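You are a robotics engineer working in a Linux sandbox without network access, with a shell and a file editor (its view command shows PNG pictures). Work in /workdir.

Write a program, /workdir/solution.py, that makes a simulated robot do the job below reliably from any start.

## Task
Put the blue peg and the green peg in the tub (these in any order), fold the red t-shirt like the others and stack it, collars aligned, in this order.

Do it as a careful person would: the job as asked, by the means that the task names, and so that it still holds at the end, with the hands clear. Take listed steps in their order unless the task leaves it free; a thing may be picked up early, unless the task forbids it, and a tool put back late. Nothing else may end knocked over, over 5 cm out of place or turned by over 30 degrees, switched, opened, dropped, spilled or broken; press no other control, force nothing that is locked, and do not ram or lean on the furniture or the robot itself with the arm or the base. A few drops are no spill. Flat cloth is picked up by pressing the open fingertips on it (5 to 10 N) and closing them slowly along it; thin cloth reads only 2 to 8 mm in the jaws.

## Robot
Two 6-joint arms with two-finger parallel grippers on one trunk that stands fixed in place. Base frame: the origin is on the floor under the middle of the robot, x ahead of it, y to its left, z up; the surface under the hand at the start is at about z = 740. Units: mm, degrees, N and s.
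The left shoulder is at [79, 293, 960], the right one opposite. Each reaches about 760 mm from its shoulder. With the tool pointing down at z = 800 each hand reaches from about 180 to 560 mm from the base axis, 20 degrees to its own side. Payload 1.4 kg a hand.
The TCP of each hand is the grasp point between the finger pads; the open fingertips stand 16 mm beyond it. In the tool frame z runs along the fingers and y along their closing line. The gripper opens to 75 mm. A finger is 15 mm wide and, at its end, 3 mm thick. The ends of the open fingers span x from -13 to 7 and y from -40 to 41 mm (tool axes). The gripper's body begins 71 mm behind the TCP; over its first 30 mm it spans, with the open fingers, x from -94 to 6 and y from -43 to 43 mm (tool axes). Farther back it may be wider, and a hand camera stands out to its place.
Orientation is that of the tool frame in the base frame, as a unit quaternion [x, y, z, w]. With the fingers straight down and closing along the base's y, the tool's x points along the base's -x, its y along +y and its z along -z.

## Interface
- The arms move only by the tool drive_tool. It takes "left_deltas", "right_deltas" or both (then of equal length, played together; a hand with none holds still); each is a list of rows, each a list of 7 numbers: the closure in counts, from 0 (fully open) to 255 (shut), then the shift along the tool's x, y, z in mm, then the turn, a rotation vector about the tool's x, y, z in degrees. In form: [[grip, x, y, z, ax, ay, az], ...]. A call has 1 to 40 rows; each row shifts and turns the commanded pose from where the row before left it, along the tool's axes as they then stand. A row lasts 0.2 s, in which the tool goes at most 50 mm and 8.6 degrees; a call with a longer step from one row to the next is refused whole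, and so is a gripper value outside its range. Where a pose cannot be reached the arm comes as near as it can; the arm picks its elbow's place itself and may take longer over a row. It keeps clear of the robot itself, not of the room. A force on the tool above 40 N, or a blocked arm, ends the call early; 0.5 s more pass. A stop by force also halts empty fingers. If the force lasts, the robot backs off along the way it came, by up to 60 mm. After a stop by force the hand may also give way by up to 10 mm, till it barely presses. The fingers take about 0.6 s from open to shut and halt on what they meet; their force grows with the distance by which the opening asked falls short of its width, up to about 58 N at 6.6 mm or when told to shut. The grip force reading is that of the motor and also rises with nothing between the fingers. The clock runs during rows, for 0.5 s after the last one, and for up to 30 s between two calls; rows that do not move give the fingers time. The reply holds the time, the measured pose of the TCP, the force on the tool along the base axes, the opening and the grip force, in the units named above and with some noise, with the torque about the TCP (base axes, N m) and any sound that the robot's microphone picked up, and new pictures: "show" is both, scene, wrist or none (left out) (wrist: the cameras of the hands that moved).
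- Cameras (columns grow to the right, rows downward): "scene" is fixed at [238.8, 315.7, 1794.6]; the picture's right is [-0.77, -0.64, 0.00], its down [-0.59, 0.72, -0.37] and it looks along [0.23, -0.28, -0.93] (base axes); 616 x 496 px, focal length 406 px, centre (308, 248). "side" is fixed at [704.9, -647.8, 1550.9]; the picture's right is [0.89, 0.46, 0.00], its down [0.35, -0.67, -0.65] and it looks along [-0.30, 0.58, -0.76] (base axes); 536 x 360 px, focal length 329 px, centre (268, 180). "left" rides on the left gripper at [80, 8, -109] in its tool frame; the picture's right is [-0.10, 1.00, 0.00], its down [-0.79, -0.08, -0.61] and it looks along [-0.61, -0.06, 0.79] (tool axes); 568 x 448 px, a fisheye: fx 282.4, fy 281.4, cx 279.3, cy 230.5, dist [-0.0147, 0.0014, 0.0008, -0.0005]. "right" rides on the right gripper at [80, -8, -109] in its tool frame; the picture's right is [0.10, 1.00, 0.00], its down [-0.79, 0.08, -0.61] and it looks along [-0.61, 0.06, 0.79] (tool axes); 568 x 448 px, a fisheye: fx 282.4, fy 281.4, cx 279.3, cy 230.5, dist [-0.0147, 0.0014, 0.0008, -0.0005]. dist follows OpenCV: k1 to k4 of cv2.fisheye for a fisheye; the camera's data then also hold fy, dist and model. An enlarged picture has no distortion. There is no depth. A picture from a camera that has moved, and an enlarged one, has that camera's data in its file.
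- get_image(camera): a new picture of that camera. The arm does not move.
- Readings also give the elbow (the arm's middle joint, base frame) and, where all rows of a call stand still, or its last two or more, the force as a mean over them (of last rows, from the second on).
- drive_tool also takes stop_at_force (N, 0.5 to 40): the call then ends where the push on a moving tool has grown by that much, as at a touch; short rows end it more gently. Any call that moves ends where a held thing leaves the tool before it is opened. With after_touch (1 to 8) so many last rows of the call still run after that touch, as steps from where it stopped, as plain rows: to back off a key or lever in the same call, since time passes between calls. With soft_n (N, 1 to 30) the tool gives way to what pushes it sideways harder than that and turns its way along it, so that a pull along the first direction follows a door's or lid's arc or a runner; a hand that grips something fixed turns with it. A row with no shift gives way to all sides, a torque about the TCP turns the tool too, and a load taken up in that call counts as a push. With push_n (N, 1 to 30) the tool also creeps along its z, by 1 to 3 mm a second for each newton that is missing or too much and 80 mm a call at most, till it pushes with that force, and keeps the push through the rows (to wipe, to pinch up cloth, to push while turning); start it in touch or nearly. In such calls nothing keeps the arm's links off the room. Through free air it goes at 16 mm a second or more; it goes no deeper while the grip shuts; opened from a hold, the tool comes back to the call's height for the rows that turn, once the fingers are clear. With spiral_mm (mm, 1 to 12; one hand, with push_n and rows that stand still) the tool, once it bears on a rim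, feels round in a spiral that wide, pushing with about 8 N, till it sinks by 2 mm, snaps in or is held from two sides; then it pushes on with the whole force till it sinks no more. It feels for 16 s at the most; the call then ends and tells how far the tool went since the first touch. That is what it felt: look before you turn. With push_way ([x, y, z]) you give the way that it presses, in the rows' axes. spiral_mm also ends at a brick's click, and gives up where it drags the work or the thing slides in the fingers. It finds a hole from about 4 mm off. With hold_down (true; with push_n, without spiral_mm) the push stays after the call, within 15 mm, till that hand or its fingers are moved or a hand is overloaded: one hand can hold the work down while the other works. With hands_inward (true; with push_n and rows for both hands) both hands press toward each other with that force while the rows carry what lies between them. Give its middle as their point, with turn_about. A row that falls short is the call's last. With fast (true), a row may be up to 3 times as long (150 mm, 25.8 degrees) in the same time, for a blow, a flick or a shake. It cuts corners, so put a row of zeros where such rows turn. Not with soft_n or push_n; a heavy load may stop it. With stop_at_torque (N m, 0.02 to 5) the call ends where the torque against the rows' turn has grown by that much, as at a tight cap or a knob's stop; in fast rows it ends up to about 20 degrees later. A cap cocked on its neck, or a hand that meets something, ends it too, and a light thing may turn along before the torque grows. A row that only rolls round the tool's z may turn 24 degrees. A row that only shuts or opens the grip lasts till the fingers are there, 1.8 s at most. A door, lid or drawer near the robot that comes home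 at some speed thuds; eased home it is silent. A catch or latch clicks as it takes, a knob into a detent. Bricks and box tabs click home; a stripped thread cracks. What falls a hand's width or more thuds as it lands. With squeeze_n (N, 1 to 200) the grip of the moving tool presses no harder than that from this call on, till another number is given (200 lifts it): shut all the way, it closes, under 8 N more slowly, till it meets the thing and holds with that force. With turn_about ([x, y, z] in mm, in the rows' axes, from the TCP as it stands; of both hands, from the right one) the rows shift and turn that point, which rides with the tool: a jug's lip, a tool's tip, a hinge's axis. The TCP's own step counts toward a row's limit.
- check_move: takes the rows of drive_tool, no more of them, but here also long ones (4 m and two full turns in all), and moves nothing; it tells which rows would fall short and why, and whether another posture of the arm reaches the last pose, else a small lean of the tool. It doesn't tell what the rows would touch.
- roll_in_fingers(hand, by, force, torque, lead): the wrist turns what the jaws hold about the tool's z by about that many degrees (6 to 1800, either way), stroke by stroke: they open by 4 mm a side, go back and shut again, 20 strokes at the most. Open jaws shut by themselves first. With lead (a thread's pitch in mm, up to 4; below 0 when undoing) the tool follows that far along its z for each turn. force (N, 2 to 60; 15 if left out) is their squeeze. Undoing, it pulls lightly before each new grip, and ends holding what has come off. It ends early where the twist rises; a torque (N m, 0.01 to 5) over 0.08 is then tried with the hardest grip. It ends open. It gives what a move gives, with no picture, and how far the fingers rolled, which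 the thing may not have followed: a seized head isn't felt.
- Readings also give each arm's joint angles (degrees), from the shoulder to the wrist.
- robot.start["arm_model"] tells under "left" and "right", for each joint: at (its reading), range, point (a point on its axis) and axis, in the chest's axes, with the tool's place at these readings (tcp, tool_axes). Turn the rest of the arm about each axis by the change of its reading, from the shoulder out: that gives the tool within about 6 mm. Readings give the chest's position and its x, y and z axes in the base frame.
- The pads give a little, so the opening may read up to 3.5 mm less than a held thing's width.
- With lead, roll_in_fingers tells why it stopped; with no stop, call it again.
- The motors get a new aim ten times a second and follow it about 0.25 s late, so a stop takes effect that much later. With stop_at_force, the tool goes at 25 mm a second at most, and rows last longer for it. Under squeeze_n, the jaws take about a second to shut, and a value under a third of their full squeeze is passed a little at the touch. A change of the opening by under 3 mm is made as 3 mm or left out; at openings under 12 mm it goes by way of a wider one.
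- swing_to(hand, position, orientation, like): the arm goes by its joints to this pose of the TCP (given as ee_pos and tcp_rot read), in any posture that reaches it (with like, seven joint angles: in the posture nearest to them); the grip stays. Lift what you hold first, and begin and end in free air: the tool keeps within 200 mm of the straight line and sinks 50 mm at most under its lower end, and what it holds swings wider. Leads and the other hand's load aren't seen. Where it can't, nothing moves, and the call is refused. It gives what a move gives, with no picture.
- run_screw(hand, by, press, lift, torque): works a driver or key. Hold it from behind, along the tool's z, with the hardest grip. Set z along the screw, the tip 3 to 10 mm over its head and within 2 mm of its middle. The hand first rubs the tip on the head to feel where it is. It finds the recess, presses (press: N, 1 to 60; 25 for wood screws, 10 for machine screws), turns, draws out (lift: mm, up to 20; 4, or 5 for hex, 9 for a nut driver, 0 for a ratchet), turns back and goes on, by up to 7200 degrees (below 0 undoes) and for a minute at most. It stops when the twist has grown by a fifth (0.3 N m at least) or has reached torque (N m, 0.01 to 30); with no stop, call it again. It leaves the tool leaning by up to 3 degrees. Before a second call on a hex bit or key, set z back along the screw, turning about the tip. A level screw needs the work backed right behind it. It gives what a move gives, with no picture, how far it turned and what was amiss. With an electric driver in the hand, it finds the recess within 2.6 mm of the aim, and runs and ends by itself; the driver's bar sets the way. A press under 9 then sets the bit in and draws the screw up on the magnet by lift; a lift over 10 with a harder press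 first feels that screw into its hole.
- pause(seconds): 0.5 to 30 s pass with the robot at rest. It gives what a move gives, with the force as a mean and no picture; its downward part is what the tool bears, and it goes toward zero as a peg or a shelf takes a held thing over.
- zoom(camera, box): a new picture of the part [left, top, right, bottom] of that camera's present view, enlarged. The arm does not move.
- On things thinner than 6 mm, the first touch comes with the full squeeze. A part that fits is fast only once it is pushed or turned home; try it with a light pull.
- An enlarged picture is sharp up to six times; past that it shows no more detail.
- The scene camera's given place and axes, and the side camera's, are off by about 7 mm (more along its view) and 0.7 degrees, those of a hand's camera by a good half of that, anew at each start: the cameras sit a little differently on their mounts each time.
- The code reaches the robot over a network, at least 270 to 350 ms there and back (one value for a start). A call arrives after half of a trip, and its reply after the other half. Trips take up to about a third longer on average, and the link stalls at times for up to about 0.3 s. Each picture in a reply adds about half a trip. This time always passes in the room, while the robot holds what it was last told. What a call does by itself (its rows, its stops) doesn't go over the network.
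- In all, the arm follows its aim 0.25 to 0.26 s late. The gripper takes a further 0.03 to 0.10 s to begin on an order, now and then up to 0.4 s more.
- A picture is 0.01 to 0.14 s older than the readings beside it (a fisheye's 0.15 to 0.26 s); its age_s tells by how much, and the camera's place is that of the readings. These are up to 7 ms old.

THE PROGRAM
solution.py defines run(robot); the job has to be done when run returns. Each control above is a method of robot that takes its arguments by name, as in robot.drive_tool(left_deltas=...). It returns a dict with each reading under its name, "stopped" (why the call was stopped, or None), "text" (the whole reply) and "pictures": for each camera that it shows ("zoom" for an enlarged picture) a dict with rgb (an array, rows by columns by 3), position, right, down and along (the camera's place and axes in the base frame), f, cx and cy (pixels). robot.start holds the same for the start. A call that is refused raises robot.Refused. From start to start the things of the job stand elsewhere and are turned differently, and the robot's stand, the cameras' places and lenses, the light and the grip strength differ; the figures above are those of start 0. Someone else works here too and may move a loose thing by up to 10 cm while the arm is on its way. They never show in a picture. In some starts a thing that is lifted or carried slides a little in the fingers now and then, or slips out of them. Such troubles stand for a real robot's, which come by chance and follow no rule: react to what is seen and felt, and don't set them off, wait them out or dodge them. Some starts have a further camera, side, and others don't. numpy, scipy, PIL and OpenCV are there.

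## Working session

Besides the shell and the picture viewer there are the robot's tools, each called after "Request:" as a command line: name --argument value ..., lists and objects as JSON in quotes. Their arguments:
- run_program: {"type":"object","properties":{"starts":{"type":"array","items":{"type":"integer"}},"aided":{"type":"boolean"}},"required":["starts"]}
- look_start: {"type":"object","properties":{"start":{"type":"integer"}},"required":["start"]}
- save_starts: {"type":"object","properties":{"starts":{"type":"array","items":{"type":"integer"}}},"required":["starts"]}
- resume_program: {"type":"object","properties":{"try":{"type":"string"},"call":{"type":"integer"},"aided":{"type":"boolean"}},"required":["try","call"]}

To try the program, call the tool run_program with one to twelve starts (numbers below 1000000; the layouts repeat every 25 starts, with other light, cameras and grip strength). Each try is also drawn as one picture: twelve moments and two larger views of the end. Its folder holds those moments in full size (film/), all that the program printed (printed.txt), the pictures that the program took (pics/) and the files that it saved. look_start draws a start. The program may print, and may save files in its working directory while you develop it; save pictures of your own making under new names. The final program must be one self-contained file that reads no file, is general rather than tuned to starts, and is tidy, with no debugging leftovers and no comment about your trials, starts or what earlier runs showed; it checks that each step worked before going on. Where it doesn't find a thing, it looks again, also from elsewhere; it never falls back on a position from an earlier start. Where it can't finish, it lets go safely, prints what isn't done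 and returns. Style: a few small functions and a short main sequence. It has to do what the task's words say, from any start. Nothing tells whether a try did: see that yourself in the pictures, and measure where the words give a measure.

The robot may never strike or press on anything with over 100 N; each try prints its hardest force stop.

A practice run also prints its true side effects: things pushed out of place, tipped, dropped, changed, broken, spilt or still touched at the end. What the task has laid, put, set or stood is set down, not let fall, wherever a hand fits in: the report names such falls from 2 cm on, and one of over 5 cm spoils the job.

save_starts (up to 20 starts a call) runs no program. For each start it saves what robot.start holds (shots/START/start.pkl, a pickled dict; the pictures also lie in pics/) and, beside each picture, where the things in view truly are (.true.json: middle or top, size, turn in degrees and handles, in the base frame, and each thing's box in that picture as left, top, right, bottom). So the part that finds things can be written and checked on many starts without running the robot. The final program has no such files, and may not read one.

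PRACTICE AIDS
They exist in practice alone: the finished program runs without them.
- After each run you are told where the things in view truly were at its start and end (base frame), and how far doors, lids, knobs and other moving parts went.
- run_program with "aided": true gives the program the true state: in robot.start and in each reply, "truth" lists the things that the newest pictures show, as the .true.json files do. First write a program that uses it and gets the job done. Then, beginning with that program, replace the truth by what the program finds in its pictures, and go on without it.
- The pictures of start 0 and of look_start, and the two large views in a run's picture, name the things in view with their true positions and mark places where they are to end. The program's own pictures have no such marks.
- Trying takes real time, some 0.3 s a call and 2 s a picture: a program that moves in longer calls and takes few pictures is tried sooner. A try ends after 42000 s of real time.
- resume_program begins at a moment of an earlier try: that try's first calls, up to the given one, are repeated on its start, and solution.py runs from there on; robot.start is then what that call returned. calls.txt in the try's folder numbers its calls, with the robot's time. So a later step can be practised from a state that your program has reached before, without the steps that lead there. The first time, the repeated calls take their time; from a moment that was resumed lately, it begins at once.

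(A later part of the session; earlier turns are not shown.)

View /workdir/m0.png

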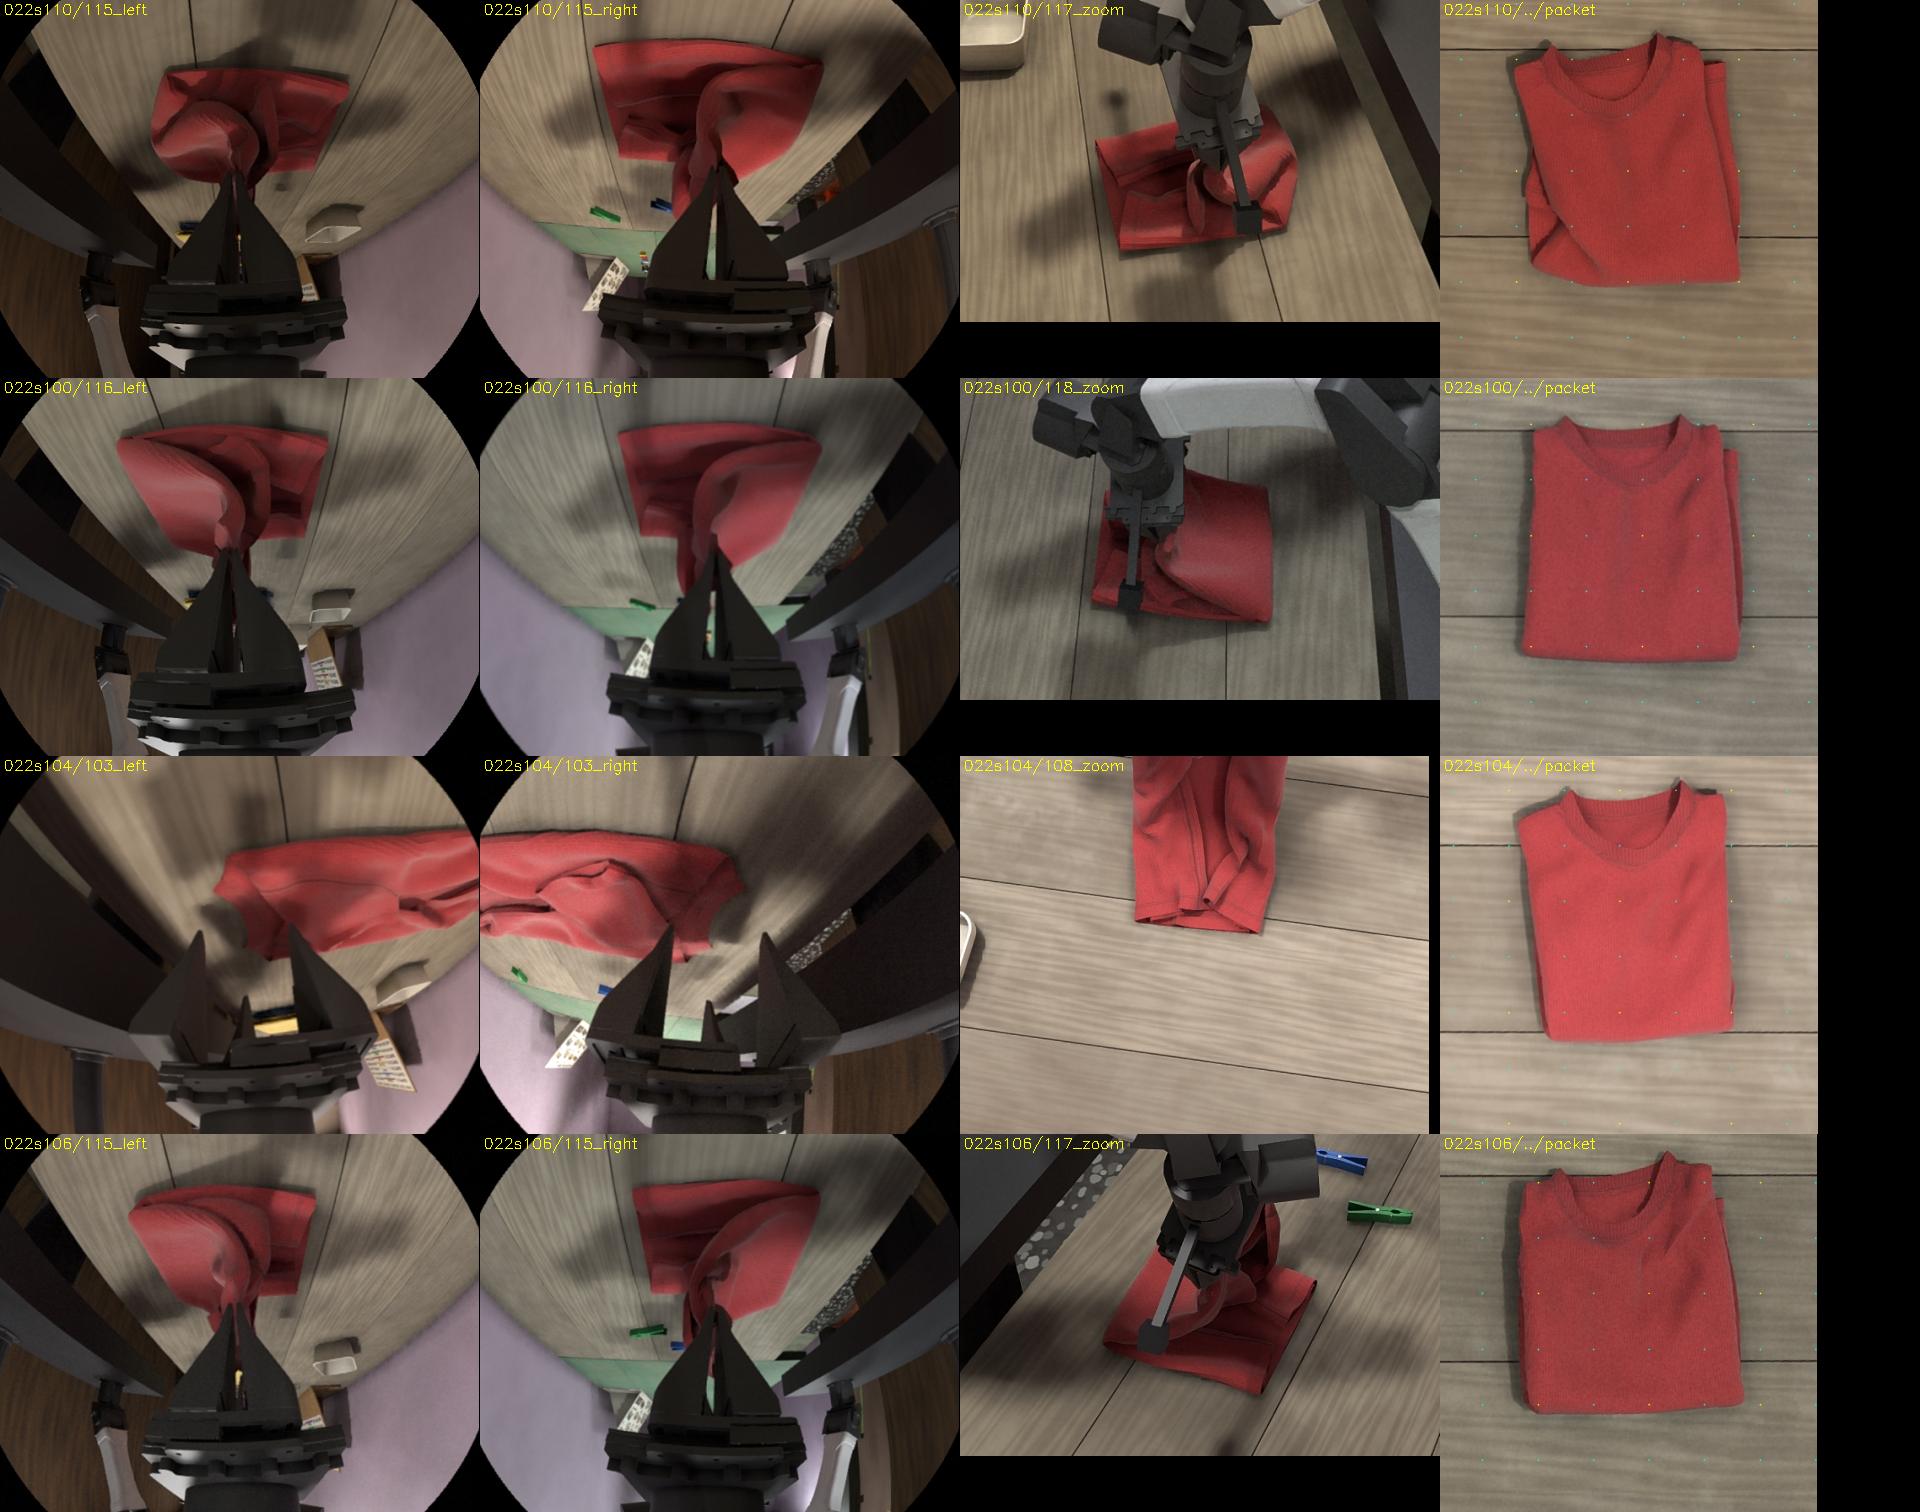

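```bash
cd /workdir/dev; python3 - <<'EOF'
import glob,cv2,numpy as np
O=[]
for d in sorted(glob.glob('/workdir/runs/023_*')):
    f=sorted(glob.glob(d+'/o[0-9]*.png'))[-1]; i=cv2.imread(f)[40:560,140:460].copy(); cv2.putText(i,d[-3:],(3,14),0,.5,(0,255,255),1); O.append(i)
cv2.imwrite('/workdir/m0.png',np.vstack([np.hstack(O[:6]),np.hstack(O[6:])]))
EOF
for s in 131 126 127 137; do echo == $s; grep -E "MISSED|shoulders|pinch_edges|fold_collar|SHIRT|LOOK" /workdir/runs/023_start$s/log.txt | awk '/LOOK/{print "LOOK"; next} {print}' | cut -c9-140 | tail -22; done
```

```text
== 131
 216.9 pinch_edges r goal [603.4 -98.3 743.5] off [ 1.7 -5.   3.1] rot [ 0.4 -0.2  0.6] F [-7.  -4.2  1. ] w 3.4 

 231.8 pinch_edges r goal [ 388.7 -202.5  797. ] off [-4.7 -3.6 -3.5] rot [-0.3  0.6  0.1] F [0.4 0.6 1.7] w 62.2 
 237.2 pinch_edges r goal [ 371.6 -176.7  740.7] off [ 2.9 -6.1  1.1] rot [1.  0.4 0. ] F [ 3.3 -1.5  4. ] w 3.4 

 255.6 pinch_edges l goal [605.2 172.9 799.4] off [ 1.6 -0.5 -0.3] rot [ 0.  -0.2 -0.3] F [-7.7  1.9  0. ] w 63.3 
 261.0 pinch_edges l goal [605.7 141.9 743.1] off [-1.3  6.   1.1] rot [-0.7  0.5 -0.6] F [-5.2  2.4  2.8] w 2.8 

 276.2 pinch_edges l goal [379.  236.8 797. ] off [-1.9  0.6 -1.5] rot [ 0.3  0.3 -0.3] F [ 1.  -0.6  2.8] w 62.2 
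 282.1 pinch_edges l goal [363.5 210.  740.9] off [3.6 7.4 0.5] rot [-1.6  0.3 -0.1] F [ 6.  -0.3  2.3] w 3.1 

shoulders [ 27.5  77.1  18.6 -70.9]
 303.4 grip_shoulders l goal [296.8 102.6 840. ] off [-1.4  3.6 -0.7] rot [ 0.2  0.5 -1.2] F [ 3.7 -2.2  0.4] w 26.0 
 303.4 grip_shoulders r goal [290.6 -57.6 840. ] off [ 0.9 -1.7 -0.9] rot [-0.2  0.5  0.9] F [ 0.8 -0.3  1.7] w 26.3 
 304.9 pinch_edges l goal [261.7  94.2 799.8] off [-0.5  3.6 -1.3] rot [-0.   0.4 -0.2] F [0.2 1.2 2.2] w 47.6 
 304.9 pinch_edges r goal [255.3 -50.5 799.8] off [-0.2 -3.8 -2.8] rot [-0.4  0.4  0.2] F [ 0.5 -0.9  1.2] w 48.2 
 310.7 pinch_edges l goal [285.5  90.5 745.6] off [-1.9 -2.   2.2] rot [ 0.6 -0.3  0.3] F [-5.3  1.   1.7] w 2.2 
 310.7 pinch_edges r goal [278.9 -45.9 746.4] off [-3.1  1.7  1.6] rot [-0.7 -0.3  0.1] F [-4.5 -2.   2.2] w 2.5 
 314.1 fold_collar l goal [ 275.8  102.2 1015. ] off [ 4.  -0.9  1.1] rot [-0.7 -0.5  0.4] F [-0.7 -1.1 -2.7] w 2.2 
 314.1 fold_collar r goal [ 269.6  -58.  1015. ] off [3.8 2.1 3.5] rot [ 1.  -0.9 -0.8] F [-0.4  0.7 -2.4] w 2.5 
 318.9 fold_collar l goal [485.3 103.6 770. ] off [ 1.4 -5.5  0.8] rot [ 0.1 -0.7  0.7] F [-8.1  1.5  1.8] w 2.2 
 318.9 fold_collar r goal [477.4 -56.5 770. ] off [ 0.   1.3 -0.5] rot [ 0.2 -0.4 -0.8] F [-7.3 -2.2  1.3] w 2.5 
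== 126

 271.2 pinch_edges r goal [ 393.7 -254.1  797. ] off [-0.5 -0.3  0.6] rot [-0.1  0.1  0.4] F [-1.3  0.3  1.2] w 62.1 
 276.4 pinch_edges r goal [ 376.2 -228.5  741. ] off [ 3.9 -3.3  1.4] rot [ 0.7 -0.2  0.2] F [ 4.2 -0.6  0.9] w 3.1 

shoulders [ 13.4  74.   14.3 -68.2]
 297.3 grip_shoulders l goal [281.4  33.2 840. ] off [-0.4  3.2  0.7] rot [-0.2  0.2 -0.8] F [0.5 0.4 2.3] w 25.7 
 297.3 grip_shoulders r goal [ 286.5 -114.8  840. ] off [ 0.8 -2.7 -0.2] rot [0.4 0.2 1. ] F [1.2 0.  1.5] w 26.2 
 298.7 pinch_edges l goal [246.4  27.5 799.8] off [-1.3  1.6  0.7] rot [ 0.   0.2 -0.1] F [ 1.3 -0.5  2.6] w 48.3 
 298.7 pinch_edges r goal [ 251.2 -111.1  799.8] off [-0.1 -3.3 -0.7] rot [-0.1  0.1  0.2] F [ 0.7 -1.1  2.1] w 47.4 
 304.1 pinch_edges l goal [270.1  24.  744.9] off [-3.2 -0.5  1.7] rot [ 0.8  0.  -0.1] F [-4.3  1.9  1.8] w 1.9 
 304.1 pinch_edges r goal [ 274.7 -106.3  746.9] off [-2.4  0.9  2.6] rot [-0.9 -0.1 -0. ] F [-3.2  0.1  2.4] w 1.0 
MISSED
 305.8 pinch_edges l goal [270.1  24.  774.9] off [ 3.9 -4.   0.7] rot [-1.  -0.6  0.7] F [-0.7  0.1 -1.4] w 30.4 
 305.8 pinch_edges r goal [ 274.7 -106.3  776.9] off [4.9 3.7 2.5] rot [ 1.1 -0.7 -0.7] F [-1.2  1.2 -1.4] w 30.1 
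 307.0 pinch_edges l goal [249.8  27.  799.8] off [0.3 0.1 0.7] rot [-0.2 -0.2 -0.1] F [ 2.2 -1.8 -0.5] w 55.4 
 307.0 pinch_edges r goal [ 254.7 -110.4  799.8] off [-0.6 -1.6  0.3] rot [ 0.  -0.1 -0. ] F [ 3.2  1.  -0.7] w 55.1 
 312.5 pinch_edges l goal [277.1  23.  744.3] off [-4.9 -1.2  1.5] rot [ 1.1 -0.   0.2] F [-4.6  2.7  2.6] w 1.9 
 312.5 pinch_edges r goal [ 281.6 -104.9  746.6] off [-0.5 -1.2  1.6] rot [-0.4  0.9 -0.1] F [-3.3 -0.6  3.1] w 2.4 
 315.8 fold_collar l goal [ 267.4   32.8 1015. ] off [ 2.4 -3.3  0.3] rot [-0.6 -0.5  0.7] F [-0.5 -0.5 -2.8] w 1.7 
 315.8 fold_collar r goal [ 272.5 -115.2 1015. ] off [ 3.1  1.7 -0.3] rot [ 0.7 -0.1 -0.5] F [-0.2  1.8 -2.1] w 2.4 
 320.3 fold_collar l goal [471.8  50.4 770. ] off [-1.4 -0.8 -1.4] rot [-0.   0.1  0.5] F [-7.7  2.8  0.5] w 1.7 
 320.3 fold_collar r goal [485.3 -97.2 770. ] off [ 0.9  2.6 -0.3] rot [ 0.3 -0.6 -0.7] F [-8.7 -2.4 -0.1] w 2.4 
== 127
 315.7 pinch_edges l goal [244.7  18.9 799.8] off [ 0.4  5.2 -1.9] rot [ 0.   0.8 -0.2] F [0.5 0.2 1.3] w 47.9 
 315.7 pinch_edges r goal [ 270.4 -118.7  799.8] off [-2.6 -1.5 -2. ] rot [-0.2  0.2  0.2] F [-0.2 -0.3  2.3] w 47.6 
 321.2 pinch_edges l goal [268.7  19.3 744.3] off [-2.7 -1.2  0.9] rot [0.5 0.2 0.2] F [-2.2  2.6  1.1] w 0.0 
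 321.2 pinch_edges r goal [ 292.8 -110.1  744.8] off [-1.3  1.1  2.3] rot [-0.6 -0.3 -0.3] F [-4.1 -0.7  2.3] w 2.8 
MISSED
 322.9 pinch_edges l goal [268.7  19.3 774.3] off [ 1.9 -6.1  2.9] rot [-0.5 -1.3  0.6] F [-2.3 -0.3 -1.4] w 30.2 
 322.9 pinch_edges r goal [ 292.8 -110.1  774.8] off [5.3 4.1 1.1] rot [ 1.1 -0.5 -0.1] F [ 0.3  1.  -2.4] w 29.7 
 324.2 pinch_edges l goal [248.2  19.  799.8] off [ 1.6 -1.7  1.9] rot [-0.1 -0.7 -0. ] F [ 3.3 -2.6 -1.1] w 55.2 
 324.2 pinch_edges r goal [ 273.6 -117.4  799.8] off [-1.4 -3.1 -1.5] rot [-0.1  0.2  0.7] F [ 3.5  1.4 -1. ] w 54.6 
 329.7 pinch_edges l goal [275.7  19.5 744.6] off [-4.  -1.4  1.2] rot [ 0.6  0.  -0.1] F [-3.5  1.3  2.6] w 0.0 
 329.7 pinch_edges r goal [ 299.3 -107.5  744.9] off [-1.7  0.2  2.4] rot [-0.8  0.4 -0.3] F [-3.7 -0.9  2.5] w 2.5 
MISSED
 331.3 pinch_edges l goal [275.7  19.5 774.6] off [ 1.6 -5.2  1.9] rot [-0.4 -1.   0.5] F [-1.6  0.3 -1.3] w 30.0 
 331.3 pinch_edges r goal [ 299.3 -107.5  774.9] off [3.8 2.  1.6] rot [ 1.  -0.2 -0.7] F [-1.  -0.7 -1.4] w 30.2 
 332.8 pinch_edges l goal [251.2  19.  799.8] off [ 0.6 -0.2 -0.7] rot [ 0.2 -0.3 -0.3] F [ 2.2 -3.5 -2.2] w 61.3 
 332.8 pinch_edges r goal [ 276.4 -116.3  799.8] off [-1.2 -3.1 -0.5] rot [-0.1  0.1  0.8] F [ 3.2  0.9 -1.7] w 60.8 
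 338.3 pinch_edges l goal [281.7  19.6 743.7] off [-2.4 -2.7  2.5] rot [ 0.5 -0.4  0.2] F [-4.1  1.1  3.6] w 2.0 
 338.3 pinch_edges r goal [ 304.9 -105.4  743.8] off [-5.  -1.   1.6] rot [-1.1  0.3  0. ] F [-2.9  0.2  3.1] w 2.5 
 341.7 fold_collar l goal [ 269.8   31.7 1015. ] off [ 3.3 -0.5  1.3] rot [-0.6 -0.2  0.4] F [-0.5  0.7 -2.8] w 2.0 
 341.7 fold_collar r goal [ 298.5 -121.1 1015. ] off [-0.6  1.6 -2.8] rot [-0.1  0.2 -1. ] F [-1.8  1.8 -2.1] w 2.5 
 346.3 fold_collar l goal [463.1  69.2 770. ] off [-0.6 -0.6 -0.1] rot [-0.1  0.5  0.3] F [-6.8  1.2  1.2] w 2.0 
 346.3 fold_collar r goal [491.8 -83.5 770. ] off [-1.4  2.4  0.4] rot [-0.3  0.  -0.9] F [-9.3 -3.   1.2] w 2.5 
== 137
 333.0 pinch_edges l goal [242.7  -4.4 799.8] off [ 0.6  0.6 -1.7] rot [ 0.3  0.5 -0.1] F [0.3 0.  1.9] w 48.3 
 333.0 pinch_edges r goal [ 240.3 -148.7  799.8] off [-1.3 -2.5 -0.6] rot [-0.2  0.1  0.3] F [ 0.8 -0.1  2.7] w 47.9 
 338.6 pinch_edges l goal [266.3  -8.8 745.8] off [-4.  -1.5  2.6] rot [ 1.  -0.3  0.3] F [-3.7  2.2  2.3] w 2.1 
 338.6 pinch_edges r goal [ 264.  -144.7  745.6] off [-4.6  0.1  1.4] rot [-1.1 -0.3  0.3] F [-4.9 -1.1  3.1] w 0.0 
MISSED
 340.6 pinch_edges l goal [266.3  -8.8 775.8] off [ 2.6 -5.4  2.7] rot [-0.5 -0.8  0.7] F [ 0.  -0.1 -2.4] w 29.6 
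 340.6 pinch_edges r goal [ 264.  -144.7  775.6] off [5.9 3.8 2.3] rot [ 1.3 -0.4 -1.2] F [ 0.4  0.1 -2.1] w 30.0 
 341.9 pinch_edges l goal [246.2  -5.1 799.8] off [ 2.1 -0.8  0.6] rot [-0.3 -0.3 -0.2] F [ 3.3 -3.  -1.8] w 54.6 
 341.9 pinch_edges r goal [ 243.8 -148.1  799.8] off [-1.  0.  2.] rot [ 0.3 -0.   0.2] F [ 3.7 -0.5 -1.1] w 55.0 
 347.4 pinch_edges l goal [273.2 -10.1 746. ] off [-4.1  1.1  0.8] rot [0.6 0.4 0.4] F [-4.1  2.8  3.3] w 2.1 
 347.4 pinch_edges r goal [ 270.9 -143.6  745.4] off [-6.   0.2  1.6] rot [-1.4 -0.5  0.2] F [-4.6 -1.2  3.3] w 0.0 
MISSED
 349.2 pinch_edges l goal [273.2 -10.1 776. ] off [ 1.8 -5.4  3.9] rot [-0.5 -0.7  0.8] F [-0.9  0.  -2.9] w 29.6 
 349.2 pinch_edges r goal [ 270.9 -143.6  775.4] off [3.8 1.3 2.9] rot [ 0.7 -0.5 -0.3] F [-1.2  0.2 -1.4] w 30.0 
 351.0 pinch_edges l goal [249.1  -5.6 799.8] off [-0.5 -1.9  2.3] rot [-0.1 -0.1 -0.1] F [ 2.1 -3.  -1.5] w 60.7 
 351.0 pinch_edges r goal [ 246.7 -147.6  799.8] off [ 1.7 -2.5  0.4] rot [ 0.2  0.1 -0.1] F [ 3.3  0.3 -0.8] w 60.9 
 356.6 pinch_edges l goal [279.1 -11.2 745.9] off [-2.9 -1.4  2.1] rot [0.7 0.2 0.6] F [-4.3  2.2  1.6] w 2.3 
 356.6 pinch_edges r goal [ 276.8 -142.6  745.3] off [-4.4 -1.1  0.3] rot [-1.1  0.2  0.1] F [-3.2  0.2  1.1] w 1.7 
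 359.9 fold_collar l goal [ 269.9    3.  1015. ] off [-0.3 -5.   2.4] rot [-0.3 -0.7  0.6] F [ 0.2 -1.  -2.8] w 2.3 
 359.9 fold_collar r goal [ 267.4 -156.7 1015. ] off [ 3.   0.6 -0.9] rot [ 0.8 -0.2 -0.8] F [-2.7  0.6 -2.9] w 1.7 
 364.5 fold_collar l goal [455.2  23.1 770. ] off [-1.7 -2.  -2. ] rot [0.1 0.1 0.7] F [-7.3  2.9 -0.4] w 2.3 
 364.5 fold_collar r goal [ 470.4 -135.9  770. ] off [ 0.  -0.9 -1.4] rot [ 0.2 -0.  -0.5] F [-8.1 -1.8 -0.5] w 1.7 
```

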